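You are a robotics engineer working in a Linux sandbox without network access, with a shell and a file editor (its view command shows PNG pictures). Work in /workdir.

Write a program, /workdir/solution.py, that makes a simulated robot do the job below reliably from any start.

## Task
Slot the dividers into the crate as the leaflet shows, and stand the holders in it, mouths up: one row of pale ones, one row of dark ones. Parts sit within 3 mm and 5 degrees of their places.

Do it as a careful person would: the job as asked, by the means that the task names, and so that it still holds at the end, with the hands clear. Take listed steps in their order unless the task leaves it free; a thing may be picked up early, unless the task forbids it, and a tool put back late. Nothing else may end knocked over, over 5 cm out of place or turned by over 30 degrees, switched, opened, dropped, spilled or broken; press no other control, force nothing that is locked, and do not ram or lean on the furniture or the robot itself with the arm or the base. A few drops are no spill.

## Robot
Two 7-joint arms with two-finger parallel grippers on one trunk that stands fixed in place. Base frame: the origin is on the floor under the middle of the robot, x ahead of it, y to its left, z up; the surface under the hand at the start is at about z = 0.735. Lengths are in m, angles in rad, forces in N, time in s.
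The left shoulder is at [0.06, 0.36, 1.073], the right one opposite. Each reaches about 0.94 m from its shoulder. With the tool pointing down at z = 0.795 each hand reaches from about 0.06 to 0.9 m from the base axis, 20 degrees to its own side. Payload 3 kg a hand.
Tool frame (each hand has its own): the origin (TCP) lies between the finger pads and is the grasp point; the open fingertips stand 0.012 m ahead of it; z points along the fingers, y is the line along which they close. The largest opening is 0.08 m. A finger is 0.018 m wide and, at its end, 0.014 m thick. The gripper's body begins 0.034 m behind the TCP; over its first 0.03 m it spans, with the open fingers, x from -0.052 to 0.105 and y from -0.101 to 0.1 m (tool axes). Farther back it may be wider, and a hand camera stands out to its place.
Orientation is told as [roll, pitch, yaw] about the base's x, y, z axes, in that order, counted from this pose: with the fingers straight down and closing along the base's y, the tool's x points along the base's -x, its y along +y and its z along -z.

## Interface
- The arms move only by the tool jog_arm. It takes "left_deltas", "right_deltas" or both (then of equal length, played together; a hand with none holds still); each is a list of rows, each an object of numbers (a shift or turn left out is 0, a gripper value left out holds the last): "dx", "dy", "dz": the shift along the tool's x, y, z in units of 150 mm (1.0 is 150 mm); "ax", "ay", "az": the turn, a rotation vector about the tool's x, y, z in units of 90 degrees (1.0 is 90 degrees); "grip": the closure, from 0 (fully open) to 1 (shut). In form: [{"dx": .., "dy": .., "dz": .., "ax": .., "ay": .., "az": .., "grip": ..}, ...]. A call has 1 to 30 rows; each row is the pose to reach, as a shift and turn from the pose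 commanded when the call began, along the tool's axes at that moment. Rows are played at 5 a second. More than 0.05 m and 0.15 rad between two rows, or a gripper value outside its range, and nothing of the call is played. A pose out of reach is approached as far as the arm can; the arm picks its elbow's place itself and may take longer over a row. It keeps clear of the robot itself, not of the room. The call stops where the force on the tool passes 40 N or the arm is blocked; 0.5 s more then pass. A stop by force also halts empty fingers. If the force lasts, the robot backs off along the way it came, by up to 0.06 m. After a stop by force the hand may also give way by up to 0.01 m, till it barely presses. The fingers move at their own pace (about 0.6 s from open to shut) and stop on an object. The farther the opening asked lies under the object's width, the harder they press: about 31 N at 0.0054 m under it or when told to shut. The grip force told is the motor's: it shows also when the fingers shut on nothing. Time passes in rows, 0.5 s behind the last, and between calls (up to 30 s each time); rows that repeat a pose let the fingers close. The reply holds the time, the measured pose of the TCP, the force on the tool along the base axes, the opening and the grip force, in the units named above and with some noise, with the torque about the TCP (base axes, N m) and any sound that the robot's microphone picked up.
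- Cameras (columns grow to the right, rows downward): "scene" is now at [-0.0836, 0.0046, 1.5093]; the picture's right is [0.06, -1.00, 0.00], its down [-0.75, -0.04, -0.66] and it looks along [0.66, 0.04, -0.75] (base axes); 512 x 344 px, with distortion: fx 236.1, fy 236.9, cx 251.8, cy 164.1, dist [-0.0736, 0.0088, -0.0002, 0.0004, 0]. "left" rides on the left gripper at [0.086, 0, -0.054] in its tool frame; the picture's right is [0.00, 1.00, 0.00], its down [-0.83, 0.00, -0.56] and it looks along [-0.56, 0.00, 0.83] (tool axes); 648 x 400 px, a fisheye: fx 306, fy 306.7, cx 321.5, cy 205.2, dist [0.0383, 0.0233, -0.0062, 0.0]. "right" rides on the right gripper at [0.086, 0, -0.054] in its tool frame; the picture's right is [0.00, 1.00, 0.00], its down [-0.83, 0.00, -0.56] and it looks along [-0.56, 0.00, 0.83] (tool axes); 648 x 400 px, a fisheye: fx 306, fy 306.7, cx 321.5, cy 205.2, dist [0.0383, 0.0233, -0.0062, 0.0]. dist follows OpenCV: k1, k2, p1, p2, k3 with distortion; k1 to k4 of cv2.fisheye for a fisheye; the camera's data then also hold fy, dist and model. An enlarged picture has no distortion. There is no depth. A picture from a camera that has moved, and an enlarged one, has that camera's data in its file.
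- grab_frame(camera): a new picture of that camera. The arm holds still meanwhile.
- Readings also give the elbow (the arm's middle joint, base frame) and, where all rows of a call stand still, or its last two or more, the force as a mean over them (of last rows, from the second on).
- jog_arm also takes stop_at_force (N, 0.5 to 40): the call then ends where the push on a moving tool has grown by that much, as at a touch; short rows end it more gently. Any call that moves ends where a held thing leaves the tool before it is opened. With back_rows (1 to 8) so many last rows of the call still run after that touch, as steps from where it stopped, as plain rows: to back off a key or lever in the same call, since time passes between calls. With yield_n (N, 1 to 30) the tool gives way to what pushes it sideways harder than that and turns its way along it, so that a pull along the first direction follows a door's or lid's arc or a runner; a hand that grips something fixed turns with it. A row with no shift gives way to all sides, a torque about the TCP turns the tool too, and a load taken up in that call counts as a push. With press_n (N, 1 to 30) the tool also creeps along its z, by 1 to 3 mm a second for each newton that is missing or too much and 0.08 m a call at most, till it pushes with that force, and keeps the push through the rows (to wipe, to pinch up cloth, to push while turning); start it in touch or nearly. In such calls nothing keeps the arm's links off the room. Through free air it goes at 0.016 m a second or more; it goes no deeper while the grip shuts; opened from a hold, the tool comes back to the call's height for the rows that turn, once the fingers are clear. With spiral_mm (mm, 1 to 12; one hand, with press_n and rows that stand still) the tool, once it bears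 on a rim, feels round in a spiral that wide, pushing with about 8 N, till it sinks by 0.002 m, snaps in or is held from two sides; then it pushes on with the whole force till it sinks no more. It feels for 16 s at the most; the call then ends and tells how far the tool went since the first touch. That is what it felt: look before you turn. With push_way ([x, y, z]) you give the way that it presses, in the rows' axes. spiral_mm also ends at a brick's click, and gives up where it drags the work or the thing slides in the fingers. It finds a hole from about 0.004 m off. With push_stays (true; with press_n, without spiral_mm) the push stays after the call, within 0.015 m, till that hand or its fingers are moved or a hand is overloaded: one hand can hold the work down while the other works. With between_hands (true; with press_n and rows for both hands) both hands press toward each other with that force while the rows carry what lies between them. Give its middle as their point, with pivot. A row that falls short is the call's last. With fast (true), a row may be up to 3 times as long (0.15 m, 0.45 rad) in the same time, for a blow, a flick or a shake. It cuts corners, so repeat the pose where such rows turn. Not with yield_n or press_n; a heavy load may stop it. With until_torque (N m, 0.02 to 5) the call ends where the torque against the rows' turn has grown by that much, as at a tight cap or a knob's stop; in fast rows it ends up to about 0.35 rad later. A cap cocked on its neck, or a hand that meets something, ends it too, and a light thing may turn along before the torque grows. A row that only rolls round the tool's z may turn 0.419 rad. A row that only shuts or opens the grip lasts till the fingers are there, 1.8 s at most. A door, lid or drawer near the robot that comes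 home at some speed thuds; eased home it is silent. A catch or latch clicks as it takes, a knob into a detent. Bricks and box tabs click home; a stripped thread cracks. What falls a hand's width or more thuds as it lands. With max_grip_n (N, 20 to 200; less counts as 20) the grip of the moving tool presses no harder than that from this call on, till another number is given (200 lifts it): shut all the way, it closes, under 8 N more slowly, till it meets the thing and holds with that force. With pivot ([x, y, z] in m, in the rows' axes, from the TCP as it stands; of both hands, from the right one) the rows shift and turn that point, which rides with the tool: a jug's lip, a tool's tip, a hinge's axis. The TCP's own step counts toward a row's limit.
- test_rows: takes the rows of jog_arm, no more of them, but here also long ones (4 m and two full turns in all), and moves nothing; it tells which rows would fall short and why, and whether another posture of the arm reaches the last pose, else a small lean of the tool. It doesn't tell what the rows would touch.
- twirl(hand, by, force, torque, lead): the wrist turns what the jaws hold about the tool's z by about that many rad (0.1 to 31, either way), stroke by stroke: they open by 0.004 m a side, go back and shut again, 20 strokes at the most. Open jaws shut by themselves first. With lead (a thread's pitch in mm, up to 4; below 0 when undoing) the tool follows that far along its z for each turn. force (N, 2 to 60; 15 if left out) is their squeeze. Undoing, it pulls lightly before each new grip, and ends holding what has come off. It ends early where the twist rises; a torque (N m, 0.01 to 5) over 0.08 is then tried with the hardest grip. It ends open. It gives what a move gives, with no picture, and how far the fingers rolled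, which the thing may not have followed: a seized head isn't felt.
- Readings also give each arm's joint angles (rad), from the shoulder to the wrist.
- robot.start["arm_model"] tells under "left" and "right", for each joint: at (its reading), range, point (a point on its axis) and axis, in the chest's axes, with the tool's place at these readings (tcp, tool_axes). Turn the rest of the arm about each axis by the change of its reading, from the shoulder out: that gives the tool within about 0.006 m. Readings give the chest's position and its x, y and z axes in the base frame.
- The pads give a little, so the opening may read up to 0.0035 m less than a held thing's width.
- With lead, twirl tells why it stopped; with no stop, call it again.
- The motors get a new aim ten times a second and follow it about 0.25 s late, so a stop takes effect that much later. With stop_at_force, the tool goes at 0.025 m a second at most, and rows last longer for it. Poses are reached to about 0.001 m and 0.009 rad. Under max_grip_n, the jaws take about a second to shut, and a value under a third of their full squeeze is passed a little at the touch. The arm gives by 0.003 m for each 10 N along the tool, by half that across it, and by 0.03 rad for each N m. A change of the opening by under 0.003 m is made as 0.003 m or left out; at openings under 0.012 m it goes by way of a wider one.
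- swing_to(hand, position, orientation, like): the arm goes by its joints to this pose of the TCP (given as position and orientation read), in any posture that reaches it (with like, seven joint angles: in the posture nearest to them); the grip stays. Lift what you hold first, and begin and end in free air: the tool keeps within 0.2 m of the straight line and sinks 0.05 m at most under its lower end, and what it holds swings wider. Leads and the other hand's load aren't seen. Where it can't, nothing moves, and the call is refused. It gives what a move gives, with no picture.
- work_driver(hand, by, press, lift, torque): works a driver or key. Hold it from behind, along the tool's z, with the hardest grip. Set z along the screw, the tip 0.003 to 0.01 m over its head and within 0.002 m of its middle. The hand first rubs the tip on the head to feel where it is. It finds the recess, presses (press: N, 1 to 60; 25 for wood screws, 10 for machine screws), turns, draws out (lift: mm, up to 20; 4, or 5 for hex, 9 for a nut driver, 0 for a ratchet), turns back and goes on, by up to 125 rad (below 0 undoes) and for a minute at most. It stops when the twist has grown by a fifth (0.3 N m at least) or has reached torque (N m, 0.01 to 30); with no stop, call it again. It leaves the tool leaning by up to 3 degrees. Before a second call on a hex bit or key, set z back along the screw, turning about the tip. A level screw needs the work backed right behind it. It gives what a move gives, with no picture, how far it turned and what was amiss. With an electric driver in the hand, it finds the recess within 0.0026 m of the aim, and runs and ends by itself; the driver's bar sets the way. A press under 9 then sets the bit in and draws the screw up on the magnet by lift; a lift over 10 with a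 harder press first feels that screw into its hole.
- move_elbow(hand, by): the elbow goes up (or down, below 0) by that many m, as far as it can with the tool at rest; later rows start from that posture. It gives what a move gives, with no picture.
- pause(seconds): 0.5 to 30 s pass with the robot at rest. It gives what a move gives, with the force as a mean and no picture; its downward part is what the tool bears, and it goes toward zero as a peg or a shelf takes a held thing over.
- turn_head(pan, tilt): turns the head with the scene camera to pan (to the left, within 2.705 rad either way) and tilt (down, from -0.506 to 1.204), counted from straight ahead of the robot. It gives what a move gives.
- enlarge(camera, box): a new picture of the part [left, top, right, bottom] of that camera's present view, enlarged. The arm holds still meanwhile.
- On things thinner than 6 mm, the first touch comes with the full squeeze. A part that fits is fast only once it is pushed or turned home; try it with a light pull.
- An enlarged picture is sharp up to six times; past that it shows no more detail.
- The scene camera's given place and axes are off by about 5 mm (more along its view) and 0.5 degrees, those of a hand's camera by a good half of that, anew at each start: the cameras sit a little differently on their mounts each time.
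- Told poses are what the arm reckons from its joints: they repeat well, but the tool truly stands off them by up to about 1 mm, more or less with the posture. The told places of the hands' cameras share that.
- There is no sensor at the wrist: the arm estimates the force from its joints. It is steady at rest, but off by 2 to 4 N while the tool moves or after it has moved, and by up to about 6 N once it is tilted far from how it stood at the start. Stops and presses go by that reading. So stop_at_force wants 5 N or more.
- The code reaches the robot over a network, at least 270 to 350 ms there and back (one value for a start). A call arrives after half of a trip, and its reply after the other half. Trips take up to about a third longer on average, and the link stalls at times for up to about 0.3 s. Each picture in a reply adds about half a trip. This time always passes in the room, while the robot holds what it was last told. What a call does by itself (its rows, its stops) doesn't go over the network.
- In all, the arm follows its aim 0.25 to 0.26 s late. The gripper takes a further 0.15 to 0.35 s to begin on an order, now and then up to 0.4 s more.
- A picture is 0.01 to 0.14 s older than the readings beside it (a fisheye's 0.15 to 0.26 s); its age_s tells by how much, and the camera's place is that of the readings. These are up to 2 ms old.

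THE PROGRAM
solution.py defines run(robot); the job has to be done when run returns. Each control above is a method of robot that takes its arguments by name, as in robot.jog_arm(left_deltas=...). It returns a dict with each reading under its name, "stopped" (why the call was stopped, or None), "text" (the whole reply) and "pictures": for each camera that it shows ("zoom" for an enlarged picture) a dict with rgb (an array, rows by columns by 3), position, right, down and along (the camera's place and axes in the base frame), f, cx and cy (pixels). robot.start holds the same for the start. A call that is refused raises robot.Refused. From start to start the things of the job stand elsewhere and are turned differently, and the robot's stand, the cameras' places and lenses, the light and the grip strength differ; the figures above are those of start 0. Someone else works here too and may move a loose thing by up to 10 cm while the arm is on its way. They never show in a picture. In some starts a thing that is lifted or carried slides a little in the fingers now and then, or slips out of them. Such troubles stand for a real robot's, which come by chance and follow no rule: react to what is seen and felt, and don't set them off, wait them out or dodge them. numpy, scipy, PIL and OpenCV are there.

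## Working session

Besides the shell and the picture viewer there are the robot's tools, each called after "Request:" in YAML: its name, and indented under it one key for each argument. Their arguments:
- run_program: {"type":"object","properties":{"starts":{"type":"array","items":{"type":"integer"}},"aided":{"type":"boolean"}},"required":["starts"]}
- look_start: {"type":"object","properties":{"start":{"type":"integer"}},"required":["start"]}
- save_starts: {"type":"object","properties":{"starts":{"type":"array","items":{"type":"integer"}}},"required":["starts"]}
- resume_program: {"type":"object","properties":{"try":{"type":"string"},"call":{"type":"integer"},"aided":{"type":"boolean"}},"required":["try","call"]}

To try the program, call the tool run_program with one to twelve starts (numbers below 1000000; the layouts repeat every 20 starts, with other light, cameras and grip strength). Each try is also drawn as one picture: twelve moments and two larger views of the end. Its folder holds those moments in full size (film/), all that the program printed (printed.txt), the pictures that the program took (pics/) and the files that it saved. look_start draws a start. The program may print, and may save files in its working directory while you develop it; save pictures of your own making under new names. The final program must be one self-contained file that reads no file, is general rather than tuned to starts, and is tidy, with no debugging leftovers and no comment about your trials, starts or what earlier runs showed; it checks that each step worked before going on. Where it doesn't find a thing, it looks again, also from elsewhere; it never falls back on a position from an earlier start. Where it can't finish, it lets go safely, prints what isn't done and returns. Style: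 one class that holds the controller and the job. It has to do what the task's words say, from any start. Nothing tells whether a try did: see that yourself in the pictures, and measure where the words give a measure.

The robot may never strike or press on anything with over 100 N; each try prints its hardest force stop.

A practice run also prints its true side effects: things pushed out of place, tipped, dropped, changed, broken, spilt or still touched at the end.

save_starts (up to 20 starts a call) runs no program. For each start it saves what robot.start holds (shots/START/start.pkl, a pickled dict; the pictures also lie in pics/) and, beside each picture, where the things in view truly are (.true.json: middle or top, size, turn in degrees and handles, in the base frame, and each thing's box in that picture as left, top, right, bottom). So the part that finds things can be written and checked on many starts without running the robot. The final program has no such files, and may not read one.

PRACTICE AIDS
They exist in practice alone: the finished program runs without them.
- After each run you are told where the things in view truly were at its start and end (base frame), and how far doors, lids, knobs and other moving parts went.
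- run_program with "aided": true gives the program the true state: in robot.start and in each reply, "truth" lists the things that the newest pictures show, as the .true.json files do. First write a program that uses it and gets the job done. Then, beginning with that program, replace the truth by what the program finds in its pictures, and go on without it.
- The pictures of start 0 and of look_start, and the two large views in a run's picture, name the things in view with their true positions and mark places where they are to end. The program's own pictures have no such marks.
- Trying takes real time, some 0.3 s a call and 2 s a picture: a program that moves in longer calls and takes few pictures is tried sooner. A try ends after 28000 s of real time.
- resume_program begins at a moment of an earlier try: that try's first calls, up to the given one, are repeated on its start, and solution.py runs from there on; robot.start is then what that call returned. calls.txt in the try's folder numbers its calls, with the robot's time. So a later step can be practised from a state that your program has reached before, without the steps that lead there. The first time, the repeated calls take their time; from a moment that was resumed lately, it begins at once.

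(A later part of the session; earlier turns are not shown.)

```bash
cd /workdir && cat src/a_geom.py
```

```text
"""Slots the dividers into the crate and stands the holders in it.

Things are found by matching their outlines in the pictures, and measured by fitting wire
models to the pictures' edges. Poses are 4 x 4 matrices in the base frame; lengths are in m.
"""
from types import SimpleNamespace as Record

import cv2
import numpy as np
from scipy.spatial.transform import Rotation

TABLE = 0.735
CRATE_X, CRATE_Y, CRATE_H = 0.161, 0.085, 0.070      # half length, half width, height
CRATE_WALL, CRATE_FLOOR = 0.012, 0.008
PITCH, SLOT = 0.076, 0.007                           # spacing of the cells, width of a groove
LONG, SHORT, BOARD_T, BOARD_H = 0.305, 0.153, 0.006, 0.058
RACK_FLOOR = 0.008
MOUTH, FOOT, HOLDER_H = 0.0347, 0.0289, 0.1175       # a holder's half widths and its height
HOLDER_WALL, RIM_SAG = 0.005, 0.0056
LEAFLET_X, LEAFLET_Y, LEAFLET_H = 0.21, 0.096, 0.265
MAX_OPENING = 0.08
TOOL_DOWN = np.diag([-1.0, 1.0, -1.0])
UP = np.array([0.0, 0.0, 1.0])


# ---------------------------------------------------------------------------------- geometry

def frame(position=(0, 0, 0), axes=np.eye(3)):
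    pose = np.eye(4)
    pose[:3, :3], pose[:3, 3] = axes, position
    return pose


def turn(vector):
    return cv2.Rodrigues(np.array(vector, float))[0]


def upright(x, y, z, yaw=0.0):
    return frame((x, y, z), turn((0, 0, yaw)))


def twist(values):
    """The pose of three shifts and a rotation vector."""
    return frame(values[:3], turn(values[3:]))


def untwist(pose):
    return np.r_[pose[:3, 3], Rotation.from_matrix(pose[:3, :3]).as_rotvec()]


def inverse(pose):
    return frame(-pose[:3, :3].T @ pose[:3, 3], pose[:3, :3].T)


def carry(pose, points):
    return np.asarray(points, float) @ pose[:3, :3].T + pose[:3, 3]


def heading(pose):
    return np.arctan2(pose[1, 0], pose[0, 0])


def lean(pose):
    return np.arccos(np.clip(pose[2, 2], -1, 1))


def wrap(angle, period=2 * np.pi):
    return (angle + period / 2) % period - period / 2


def block(x, y, z, x_top=None, y_top=None):
    """The eight corners of a box, or of a prism whose top differs from its bottom."""
    levels = ((x, y, z[0]), (x_top or x, y_top or y, z[1]))
    return np.array([(xs[i], ys[j], level) for xs, ys, level in levels
                     for i in (0, 1) for j in (0, 1)], float)


def faces(solids):
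    """Outward normals and offsets of the six faces of each eight-cornered solid."""
    quads = solids[:, [[0, 1, 3, 2], [4, 5, 7, 6], [0, 1, 5, 4],
                       [2, 3, 7, 6], [0, 2, 6, 4], [1, 3, 7, 5]]]
    normals = np.cross(quads[:, :, 2] - quads[:, :, 0], quads[:, :, 3] - quads[:, :, 1])
    normals /= np.linalg.norm(normals, axis=-1, keepdims=True)
    middles = quads.mean(2)
    outward = ((middles - solids.mean(1)[:, None]) * normals).sum(-1)
    normals *= np.sign(outward)[..., None]
    return normals, (normals * middles).sum(-1)


def hidden(points, eye, solids, slack=0.0004):
    """Which points have a solid between them and the eye."""
    result = np.zeros(len(points), bool)
    if not len(solids) or not len(points):
        return result
    rays = eye - points
    for normals, offsets in zip(*faces(solids)):
        room = (offsets - slack)[:, None] - normals @ points.T
        rate = normals @ rays.T
        reach = room / np.where(np.abs(rate) < 1e-9, 1e-9, rate)
        enter = np.where(rate <= -1e-9, reach, 0).max(0)
        leave = np.where(rate > -1e-9, reach, 1).min(0)
        result |= np.maximum(enter, 0) < np.minimum(leave, 1)
    return result


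def distance(points, solids):
    """A lower bound of how far the points stay outside the solids."""
    if not len(solids):
        return 1.0
    normals, offsets = faces(solids)
    return float((normals @ points.T - offsets[..., None]).max(1).min())


def skin(solids, step):
    """Points all over the faces of the solids."""
    points = []
    for corners in solids:
        counts = [int(np.linalg.norm(corners[k] - corners[0]) / step) + 2 for k in (4, 2, 1)]
        grid = np.stack(np.meshgrid(*[np.linspace(0, 1, n) for n in counts]), -1).reshape(-1, 3)
        grid = grid[((grid == 0) | (grid == 1)).any(1)]
        bits = np.array([(k >> 2 & 1, k >> 1 & 1, k & 1) for k in range(8)])
        points.append(np.where(bits, grid[:, None], 1 - grid[:, None]).prod(-1) @ corners)
    return np.vstack(points)


# ------------------------------------------------------------------------------- wire models

def wire_model(lines, solids, hull, step):
    """Samples polylines, given as (corners, is part of the top outline), every `step`."""
    points, ways, spans, top = [], [], [], []
    for corners, is_top in lines:
        corners = np.array(corners, float)
        for a, b in zip(corners[:-1], corners[1:]):
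            length = np.linalg.norm(b - a)
            count = max(1, round(length / step))
            points += [a + (b - a) * (k + 0.5) / count for k in range(count)]
            ways += [(b - a) / length] * count
            spans += [length / count] * count
            top += [is_top] * count
    return Record(points=np.array(points), ways=np.array(ways), spans=np.array(spans),
                  top=np.array(top), solids=np.array(solids), hull=np.array(hull))


def turned_copies(lines, solids, count):
    """The lines and solids, repeated evenly round the z axis."""
    turns = [upright(0, 0, 0, 2 * np.pi * k / count) for k in range(count)]
    return ([(carry(t, corners), top) for t in turns for corners, top in lines],
            [carry(t, solid) for t in turns for solid in solids])


def crate_model():
    """Origin under the middle, x along the length."""
    x, y, h, floor = CRATE_X, CRATE_Y, CRATE_H, CRATE_FLOOR
    xi, yi, gap = x - CRATE_WALL, y - CRATE_WALL, SLOT / 2 + 0.002
    lines = [([(-x, y, h), (x, y, h), (x, -y, h)], True),
             ([(-x, y, 0), (x, y, 0), (x, -y, 0)], False)]
    lines += [([(x, s * y, 0), (x, s * y, h)], False) for s in (-1, 1)]
    stops = [-xi - gap, -PITCH, 0, PITCH, xi + gap]
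    for z in (floor, h):
        lines += [([(a + gap, yi, z), (b - gap, yi, z)], z == h) for a, b in zip(stops, stops[1:])]
        lines += [([(xi, s * gap, z), (xi, s * yi, z)], z == h) for s in (-1, 1)]
    for side in (-SLOT / 2, SLOT / 2):
        lines += [([(g + side, yi, floor + 0.004), (g + side, yi, h - 0.004)], False)
                  for g in stops[1:-1]]
        lines.append(([(xi, side, floor + 0.004), (xi, side, h - 0.004)], False))
    solids = [block((-x, x), (yi, y), (0, h)), block((xi, x), (-y, y), (0, h)),
              block((0, x), (-y, y), (0, floor)),
              block((x, x + 0.014), (-0.048, 0.048), (h - 0.024, h - 0.008))]
    lines, solids = turned_copies(lines, solids, 2)
    return wire_model(lines, solids, solids, 0.004)


def divider_model(length, slots, slots_up):
    """Origin under the middle, x along the length."""
    x, y, h, gap, bevel = length / 2, BOARD_T / 2, BOARD_H, 0.0033, 0.002
    cut, whole, inner = (h, 0, h - bevel) if slots_up else (0, h, bevel)
    stops = [-x - gap, *slots, x + gap]
    teeth = [(a + gap, b - gap) for a, b in zip(stops, stops[1:])]
    sides = [g + s * gap for g in slots for s in (-1, 1)]
    lines = [([(x, s * y, bevel), (x, s * y, h)], False) for s in (-1, 1)]
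    lines.append(([(-x, y, whole), (x, y, whole)], not slots_up))
    lines += [([(a + bevel, y, cut), (b - bevel, y, cut)], slots_up) for a, b in teeth]
    lines += [([(side, y, h / 2), (side, y, inner)], False) for side in sides]
    crossings = [(x, h), (x, bevel)] + [(side, z) for side in sides[1::2] for z in (inner, h / 2)]
    lines += [([(at, t, z) for t in np.linspace(-0.0022, 0.0022, 5)], z == h) for at, z in crossings]
    lines, _ = turned_copies(lines, [], 2)
    solids = [block((-x, x), (-y, y), sorted((whole, h / 2)))]
    solids += [block(tooth, (-y, y), sorted((h / 2 + 0.01 * (whole - cut), inner))) for tooth in teeth]
    solids += [block((a + bevel, b - bevel), (-y, y), (0, h)) for a, b in teeth]
    return wire_model(lines, solids, [block((-x, x), (-y, y), (0, h))], 0.003)


def half_width(z):
    """Half the outer width of a holder at this height over its foot."""
    return FOOT + (MOUTH - FOOT) * z / HOLDER_H


def holder_model():
    """Origin under the middle of the foot, a wall facing along each of x and y."""
    h, low, flat = HOLDER_H, HOLDER_H - RIM_SAG, 0.013
    lines = [([(FOOT, FOOT, 0), (MOUTH, MOUTH, h)], False),
             ([(-FOOT, FOOT, 0), (-0.015, FOOT, 0)], False),
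             ([(0.015, FOOT, 0), (FOOT, FOOT, 0)], False),
             ([(-0.012, half_width(0.008), 0.008), (0.012, half_width(0.008), 0.008)], False)]
    for inset in (0, HOLDER_WALL):
        a, b = MOUTH - inset, half_width(low) - inset
        lines.append(([(-a, a, h), (-flat, b, low), (flat, b, low), (a, a, h)], True))
    w = half_width(low)
    solids = [block((-FOOT, FOOT), (FOOT - HOLDER_WALL, FOOT), (0, low),
                    (-w, w), (w - HOLDER_WALL, w))]
    for s in (-1, 1):
        solids.append(block((s * flat, s * w), (w - HOLDER_WALL, w), (low, h),
                            (s * (MOUTH - 0.003), s * MOUTH), (MOUTH - HOLDER_WALL, MOUTH)))
    lines, solids = turned_copies(lines, solids, 4)
    solids.append(block((-FOOT, FOOT), (-FOOT, FOOT), (0.008, 0.014)))
    hull = [block((-FOOT, FOOT), (-FOOT, FOOT), (0, h), (-MOUTH, MOUTH), (-MOUTH, MOUTH))]
    return wire_model(lines, solids, hull, 0.003)


def leaflet_model():
    """A tent card: origin under the ridge, x along it, the printed side toward -y."""
    x, y, h = LEAFLET_X, LEAFLET_Y, LEAFLET_H
    lines = [([(-x, 0, h), (x, 0, h)], True), ([(-x, -y, 0), (x, -y, 0)], True)]
    lines += [([(s * x, -y, 0), (s * x, 0, h)], False) for s in (-1, 1)]
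    solids = [block((-x, x), (-y, y), (0, h), (-x, x), (-0.001, 0.001))]
    return wire_model(lines, solids, solids, 0.008)


def hand_solids(opening):
    """Fingers, body, camera and wrist in the tool frame."""
    solids = [block((-0.032, 0.032), (-0.103, 0.103), (-0.110, -0.035)),
              block((-0.053, -0.030), (-0.020, 0.020), (-0.080, -0.036)),
              block((0.068, 0.106), (-0.018, 0.018), (-0.080, -0.036)),
              block((-0.060, 0.075), (-0.100, 0.100), (-0.260, -0.105))]
    for s in (-1, 1):
        pad = (s * opening / 2, s * (opening / 2 + 0.014))
        root = (s * (opening / 2 + 0.008), s * (opening / 2 + 0.027))
        solids += [block((-0.0095, 0.0095), pad, (-0.010, 0.012)),
                   block((-0.011, 0.011), root, (-0.035, -0.010), None, pad)]
    return np.array(solids)


def beam(a, b, radius):
    """A square bar from a to b, long enough to cover round ends."""
    way = (b - a) / np.linalg.norm(b - a)
    side = np.cross(way, np.eye(3)[np.abs(way).argmin()])
    side /= np.linalg.norm(side)
    reach = (-radius, np.linalg.norm(b - a) + radius)
    return carry(frame(a, np.c_[side, np.cross(way, side), way]),
                 block((-radius, radius), (-radius, radius), reach))


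def joined(model, part, pose):
    """The model with a part fixed to it."""
    return Record(points=np.vstack([model.points, carry(pose, part.points)]),
                  ways=np.vstack([model.ways, part.ways @ pose[:3, :3].T]),
                  spans=np.r_[model.spans, part.spans], top=np.r_[model.top, part.top],
                  solids=np.vstack([model.solids, carry(pose, part.solids)]),
                  hull=np.vstack([model.hull, carry(pose, part.hull)]))


MODELS = {"crate": crate_model(), "leaflet": leaflet_model(),
          "long": divider_model(LONG, (-PITCH, 0, PITCH), True),
          "short": divider_model(SHORT, (0,), False),
          "pale": holder_model(), "dark": holder_model()}
```

```bash
cd /workdir && cat src/b_vision.py
```

```text
# ------------------------------------------------------------------------------------ vision

def make_view(camera, picture, error):
    """A picture ready for measuring. `error` holds the camera's mounting error as a twist."""
    image = cv2.GaussianBlur(picture["rgb"].astype(np.float32), (0, 0), 0.8)
    image *= 100 / max(np.median(image), 20)
    told = frame(picture["position"], np.c_[picture["right"], picture["down"], picture["along"]])
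    told[:3, :3] = Rotation.from_matrix(told[:3, :3]).as_matrix()
    lit = np.ones(image.shape[:2], np.uint8)
    if picture.get("model") == "fisheye":
        rows, columns = np.indices(lit.shape)
        lit[np.hypot(columns - picture["cx"], rows - picture["cy"]) > 1.1 * picture["f"]] = 0
    lit[:3], lit[-3:], lit[:, :3], lit[:, -3:] = 0, 0, 0, 0
    return Record(camera=camera, lens=picture, told=told, error=error, image=image, lit=lit,
                  du=cv2.Scharr(image, -1, 1, 0) / 32, dv=cv2.Scharr(image, -1, 0, 1) / 32,
                  hands=np.zeros((0, 8, 3)), tool=None)


def eye_pose(view):
    return view.told @ twist(view.error)


def project(view, points):
    """The pixels at which points of the base frame show."""
    lens = view.lens
    x, y, z = np.moveaxis(carry(inverse(eye_pose(view)), points), -1, 0)
    if lens.get("model") == "fisheye":
        radius = np.hypot(x, y) + 1e-12
        angle = np.minimum(np.arctan2(radius, z), 1.5)
        scale = angle * np.polyval([*lens["dist"][::-1], 1], angle ** 2) / radius
        u, v = x * scale, y * scale
    else:
        z = np.maximum(z, 1e-3)
        u, v = np.clip(x / z, -9, 9), np.clip(y / z, -9, 9)
        if lens.get("model") == "radial":
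            k1, k2, p1, p2, k3 = lens["dist"]
            r2 = u * u + v * v
            gain = 1 + r2 * (k1 + r2 * (k2 + r2 * k3))
            u, v = (u * gain + 2 * p1 * u * v + p2 * (r2 + 2 * u * u),
                    v * gain + 2 * p2 * u * v + p1 * (r2 + 2 * v * v))
    return np.stack([u * lens["f"] + lens["cx"], v * lens.get("fy", lens["f"]) + lens["cy"]], -1)


def sample(image, pixels, method=cv2.INTER_LINEAR):
    grid = pixels.astype(np.float32).reshape(len(pixels), -1, 2)
    return cv2.remap(image, grid, None, method).reshape(pixels.shape[:-1] + image.shape[2:])


def in_sight(view, points, solids):
    """Which of the points lie in the picture with neither a solid nor a hand before them."""
    eye = eye_pose(view)[:3, 3]
    seen = sample(view.lit, project(view, points), cv2.INTER_NEAREST) > 0
    seen[seen] = ~hidden(points[seen], eye, view.hands, -0.002)
    seen[seen] = ~hidden(points[seen], eye, solids)
    return seen


def hulls(things):
    solids = [carry(thing.pose, thing.model.hull) for thing in things]
    return np.vstack(solids) if solids else np.zeros((0, 8, 3))


def match_edges(view, model, pose, others, reach):
    """Pairs the model's visible points with picture edges at most `reach` pixels across."""
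    points = carry(pose, model.points)
    index = np.flatnonzero(in_sight(view, points, np.vstack([carry(pose, model.solids), others])))
    if not len(index):
        return None
    points = points[index]
    pixels = project(view, points)
    along = project(view, points + 0.001 * model.ways[index] @ pose[:3, :3].T) - pixels
    length = np.linalg.norm(along, axis=1) + 1e-9
    along /= length[:, None]
    across = along[:, ::-1] * (1, -1)
    steps = np.arange(-reach - 0.5, reach + 0.75, 0.5)
    grid = pixels[:, None] + steps[:, None] * across[:, None]
    du, dv = (sum(sample(d, grid + k * along[:, None]) for k in (-1, 0, 1)) / 3
              for d in (view.du, view.dv))
    normal, tangent = (np.linalg.norm(du * w[:, :1, None] + dv * w[:, 1:, None], axis=-1)
                       for w in (across, along))
    before, here, after = normal[:, :-2], normal[:, 1:-1], normal[:, 2:]
    clean = np.maximum(here - 1.5 * tangent[:, 1:-1], 0) * ((here >= before) & (here > after))
    strength = clean ** 2 / (clean ** 2 + 3.0 ** 2)
    best = (strength * clean ** 0.25 * np.exp(-(steps[1:-1] / reach) ** 2)).argmax(1)
    pick = np.arange(len(best)), best
    bend = np.minimum(before[pick] + after[pick] - 2 * here[pick], -1e-6)
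    offset = steps[1:-1][best] + np.clip(0.25 * (before[pick] - after[pick]) / bend, -0.5, 0.5)
    scale = view.lens["f"] / np.linalg.norm(points - view.told[:3, 3], axis=1)
    return Record(index=index, across=across, target=(pixels * across).sum(1) + offset,
                  offset=offset, strength=strength[pick], scale=scale,
                  share=np.minimum(1, 1000 * length * np.minimum(1 / scale, model.spans[index] / 2)))


def fit_edges(scenes, spread, reaches=(6, 4, 3, 2, 2), start=None):
    """Adjusts values so that models lie on the pictures' edges.

    `scenes(values)` lists (view, model, pose, hiding solids); `spread` tells how far from zero
    each value is expected to lie. Returns the values and their remaining standard errors.
    """
    spread = np.array(spread, float)
    values = np.zeros(len(spread)) if start is None else np.array(start, float)
    hessian = np.diag(spread ** -2)
    for reach in reaches:
        matches = [match_edges(*scene, reach) for scene in scenes(values)]
        found = [m for m in matches if m]
        if not found:
            break

        def misses(trial):
            return np.concatenate([
                (project(view, carry(pose, model.points[m.index])) * m.across).sum(1) - m.target
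                for (view, model, pose, _), m in zip(scenes(trial), matches) if m])

        miss = misses(values)
        slopes = np.stack([(misses(values + 1e-5 * axis) - miss) / 1e-5
                           for axis in np.eye(len(values))], 1)
        noise = np.concatenate([np.hypot(0.6, 0.0004 * m.scale) for m in found])
        trust = np.concatenate([m.strength * m.share for m in found]) / noise ** 2 / 4
        change = np.zeros(len(values))
        for width in (reach / 2, reach / 3, reach / 4, reach / 4):
            weight = trust / (1 + ((miss + slopes @ change) / np.maximum(width, noise)) ** 2) ** 2
            hessian = slopes.T @ (weight[:, None] * slopes) + np.diag(spread ** -2)
            change = -np.linalg.solve(hessian, slopes.T @ (weight * miss) + values / spread ** 2)
        values = values + change
    return values, np.sqrt(np.diag(np.linalg.inv(hessian)))


def agreement(scenes):
    """The share of the visible model edges that the pictures show, and how many are visible."""
    hits = total = 0.0
    for scene in scenes:
        m = match_edges(*scene, 2.5)
        if m:
            tolerance = np.hypot(1.0, 0.0005 * m.scale)
            hits += (m.share * m.strength * np.exp(-(m.offset / tolerance) ** 2 / 2)).sum()
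            total += m.share.sum()
    return hits / (total + 5), total


def fit_pose(views, model, pose, others, spread, reaches=(6, 4, 3, 2, 2), pivot=np.eye(4)):
    """Refines a pose; `spread` gives the leeway of its twist about `pivot`, in the pivot's axes.

    Where the first picture is a hand's, those of other cameras may be off against it a little.
    """
    free = np.flatnonzero(spread)
    back = inverse(pivot)
    first = views[0].camera
    guests = sorted({view.camera for view in views} - {first}) if first != "scene" else []

    def moved(values):
        full = np.zeros(6)
        full[free] = values[:len(free)]
        return pose @ pivot @ twist(full) @ back

    def scenes(values):
        shifts = dict(zip(guests, values[len(free):].reshape(-1, 3)))
        return [(view, model, frame(shifts.get(view.camera, 0)) @ moved(values), others)
                for view in views]

    values, errors = fit_edges(scenes, [*np.array(spread)[free], *[0.0008] * 3 * len(guests)], reaches)
    score, count = agreement(scenes(values))
    return Record(pose=moved(values), score=score, count=count, errors=errors[:len(free)])


def scan(view, model, poses, chosen, blur):
    """Rough scores of many poses: how well the chosen model points lie along picture edges."""
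    slope = view.du + 1j * view.dv
    field = view.lit * (slope ** 2).sum(-1) / ((np.abs(slope) ** 2).sum(-1) + 3.0 ** 2)
    field = cv2.GaussianBlur(np.dstack([field.real, field.imag]).astype(np.float32), (0, 0), blur)
    ends = np.stack([model.points[chosen], model.points[chosen] + 0.001 * model.ways[chosen]])
    scores = []
    for batch in np.array_split(poses, len(poses) // 2000 + 1):
        a, b = (project(view, p @ batch[:, :3, :3].transpose(0, 2, 1) + batch[:, None, :3, 3])
                for p in ends)
        way = (b - a) @ (1, 1j)
        scores.append(-(sample(field, a) @ (1, -1j) * way ** 2 / (np.abs(way) ** 2 + 1e-3)).real.mean(1))
    return np.concatenate(scores)


def edge_field(views, xs, ys, z):
    """Edge directions of the pictures laid onto a level plane, as doubled-angle unit vectors."""
    plane = np.stack([*np.meshgrid(xs, ys), np.full((len(ys), len(xs)), z)], -1)
    total, cover = np.zeros(plane.shape[:2], np.complex64), np.zeros(plane.shape[:2], np.float32)
    for view in views:
        pixels = project(view, plane)
        image = cv2.GaussianBlur(sample(view.image, pixels), (0, 0), 0.6)
        lit = cv2.erode(sample(view.lit, pixels, cv2.INTER_NEAREST), np.ones((3, 3)))
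        slope = (cv2.Scharr(image, -1, 1, 0) + 1j * cv2.Scharr(image, -1, 0, 1)) / 32
        total += lit * (slope ** 2).sum(-1) / ((np.abs(slope) ** 2).sum(-1) + 4.0 ** 2)
        cover += lit
    return total / np.maximum(cover, 1)


def search(views, points, ways, region, yaws, count, step=0.0015, apart=0.03):
    """The best places (score, x, y, yaw) for an outline whose points have fixed heights."""
    margin = int(np.linalg.norm(points[:, :2], axis=1).max() / step) + 2
    xs, ys = (np.arange(a - margin * step, b + margin * step, step) for a, b in region)
    levels = np.round((points[:, 2] - points[:, 2].max()) / 0.005)
    fields = {level: edge_field(views, xs, ys, points[levels == level, 2].mean())
              for level in np.unique(levels)}
    shape = len(ys) - 2 * margin, len(xs) - 2 * margin
    best, best_yaw = np.full(shape, -1, np.float32), np.zeros(shape, np.float32)
    for yaw in yaws:
        spot = (points[:, 0] + 1j * points[:, 1]) * np.exp(1j * yaw) / step + margin * (1 + 1j)
        way = -np.exp(2j * (np.arctan2(ways[:, 1], ways[:, 0]) + yaw))
        score = np.zeros(shape, np.float32)
        for level, field in fields.items():
            stencil = np.zeros((2 * margin + 1, 2 * margin + 1), np.complex64)
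            on = levels == level
            np.add.at(stencil, (np.rint(spot[on].imag).astype(int),
                                np.rint(spot[on].real).astype(int)), way[on])
            score += cv2.matchTemplate(*(np.dstack([a.real, a.imag]).astype(np.float32)
                                         for a in (field, stencil)), cv2.TM_CCORR)
        better = score > best
        best[better], best_yaw[better] = score[better], yaw
    places = []
    for _ in range(count):
        row, column = np.unravel_index(best.argmax(), shape)
        places.append((best[row, column] / len(points), xs[column + margin], ys[row + margin],
                       best_yaw[row, column]))
        cv2.circle(best, (int(column), int(row)), int(apart / step), -1, -1)
    return [place for place in places if place[0] > 0]


def tone(views, points, solids):
    """The median colour at these points; a picture's median brightness counts as 100."""
    colours = [sample(view.image, project(view, points))[in_sight(view, points, solids)]
               for view in views]
    colours = np.vstack(colours)
    return np.median(colours, 0) if len(colours) else np.zeros(3)
```

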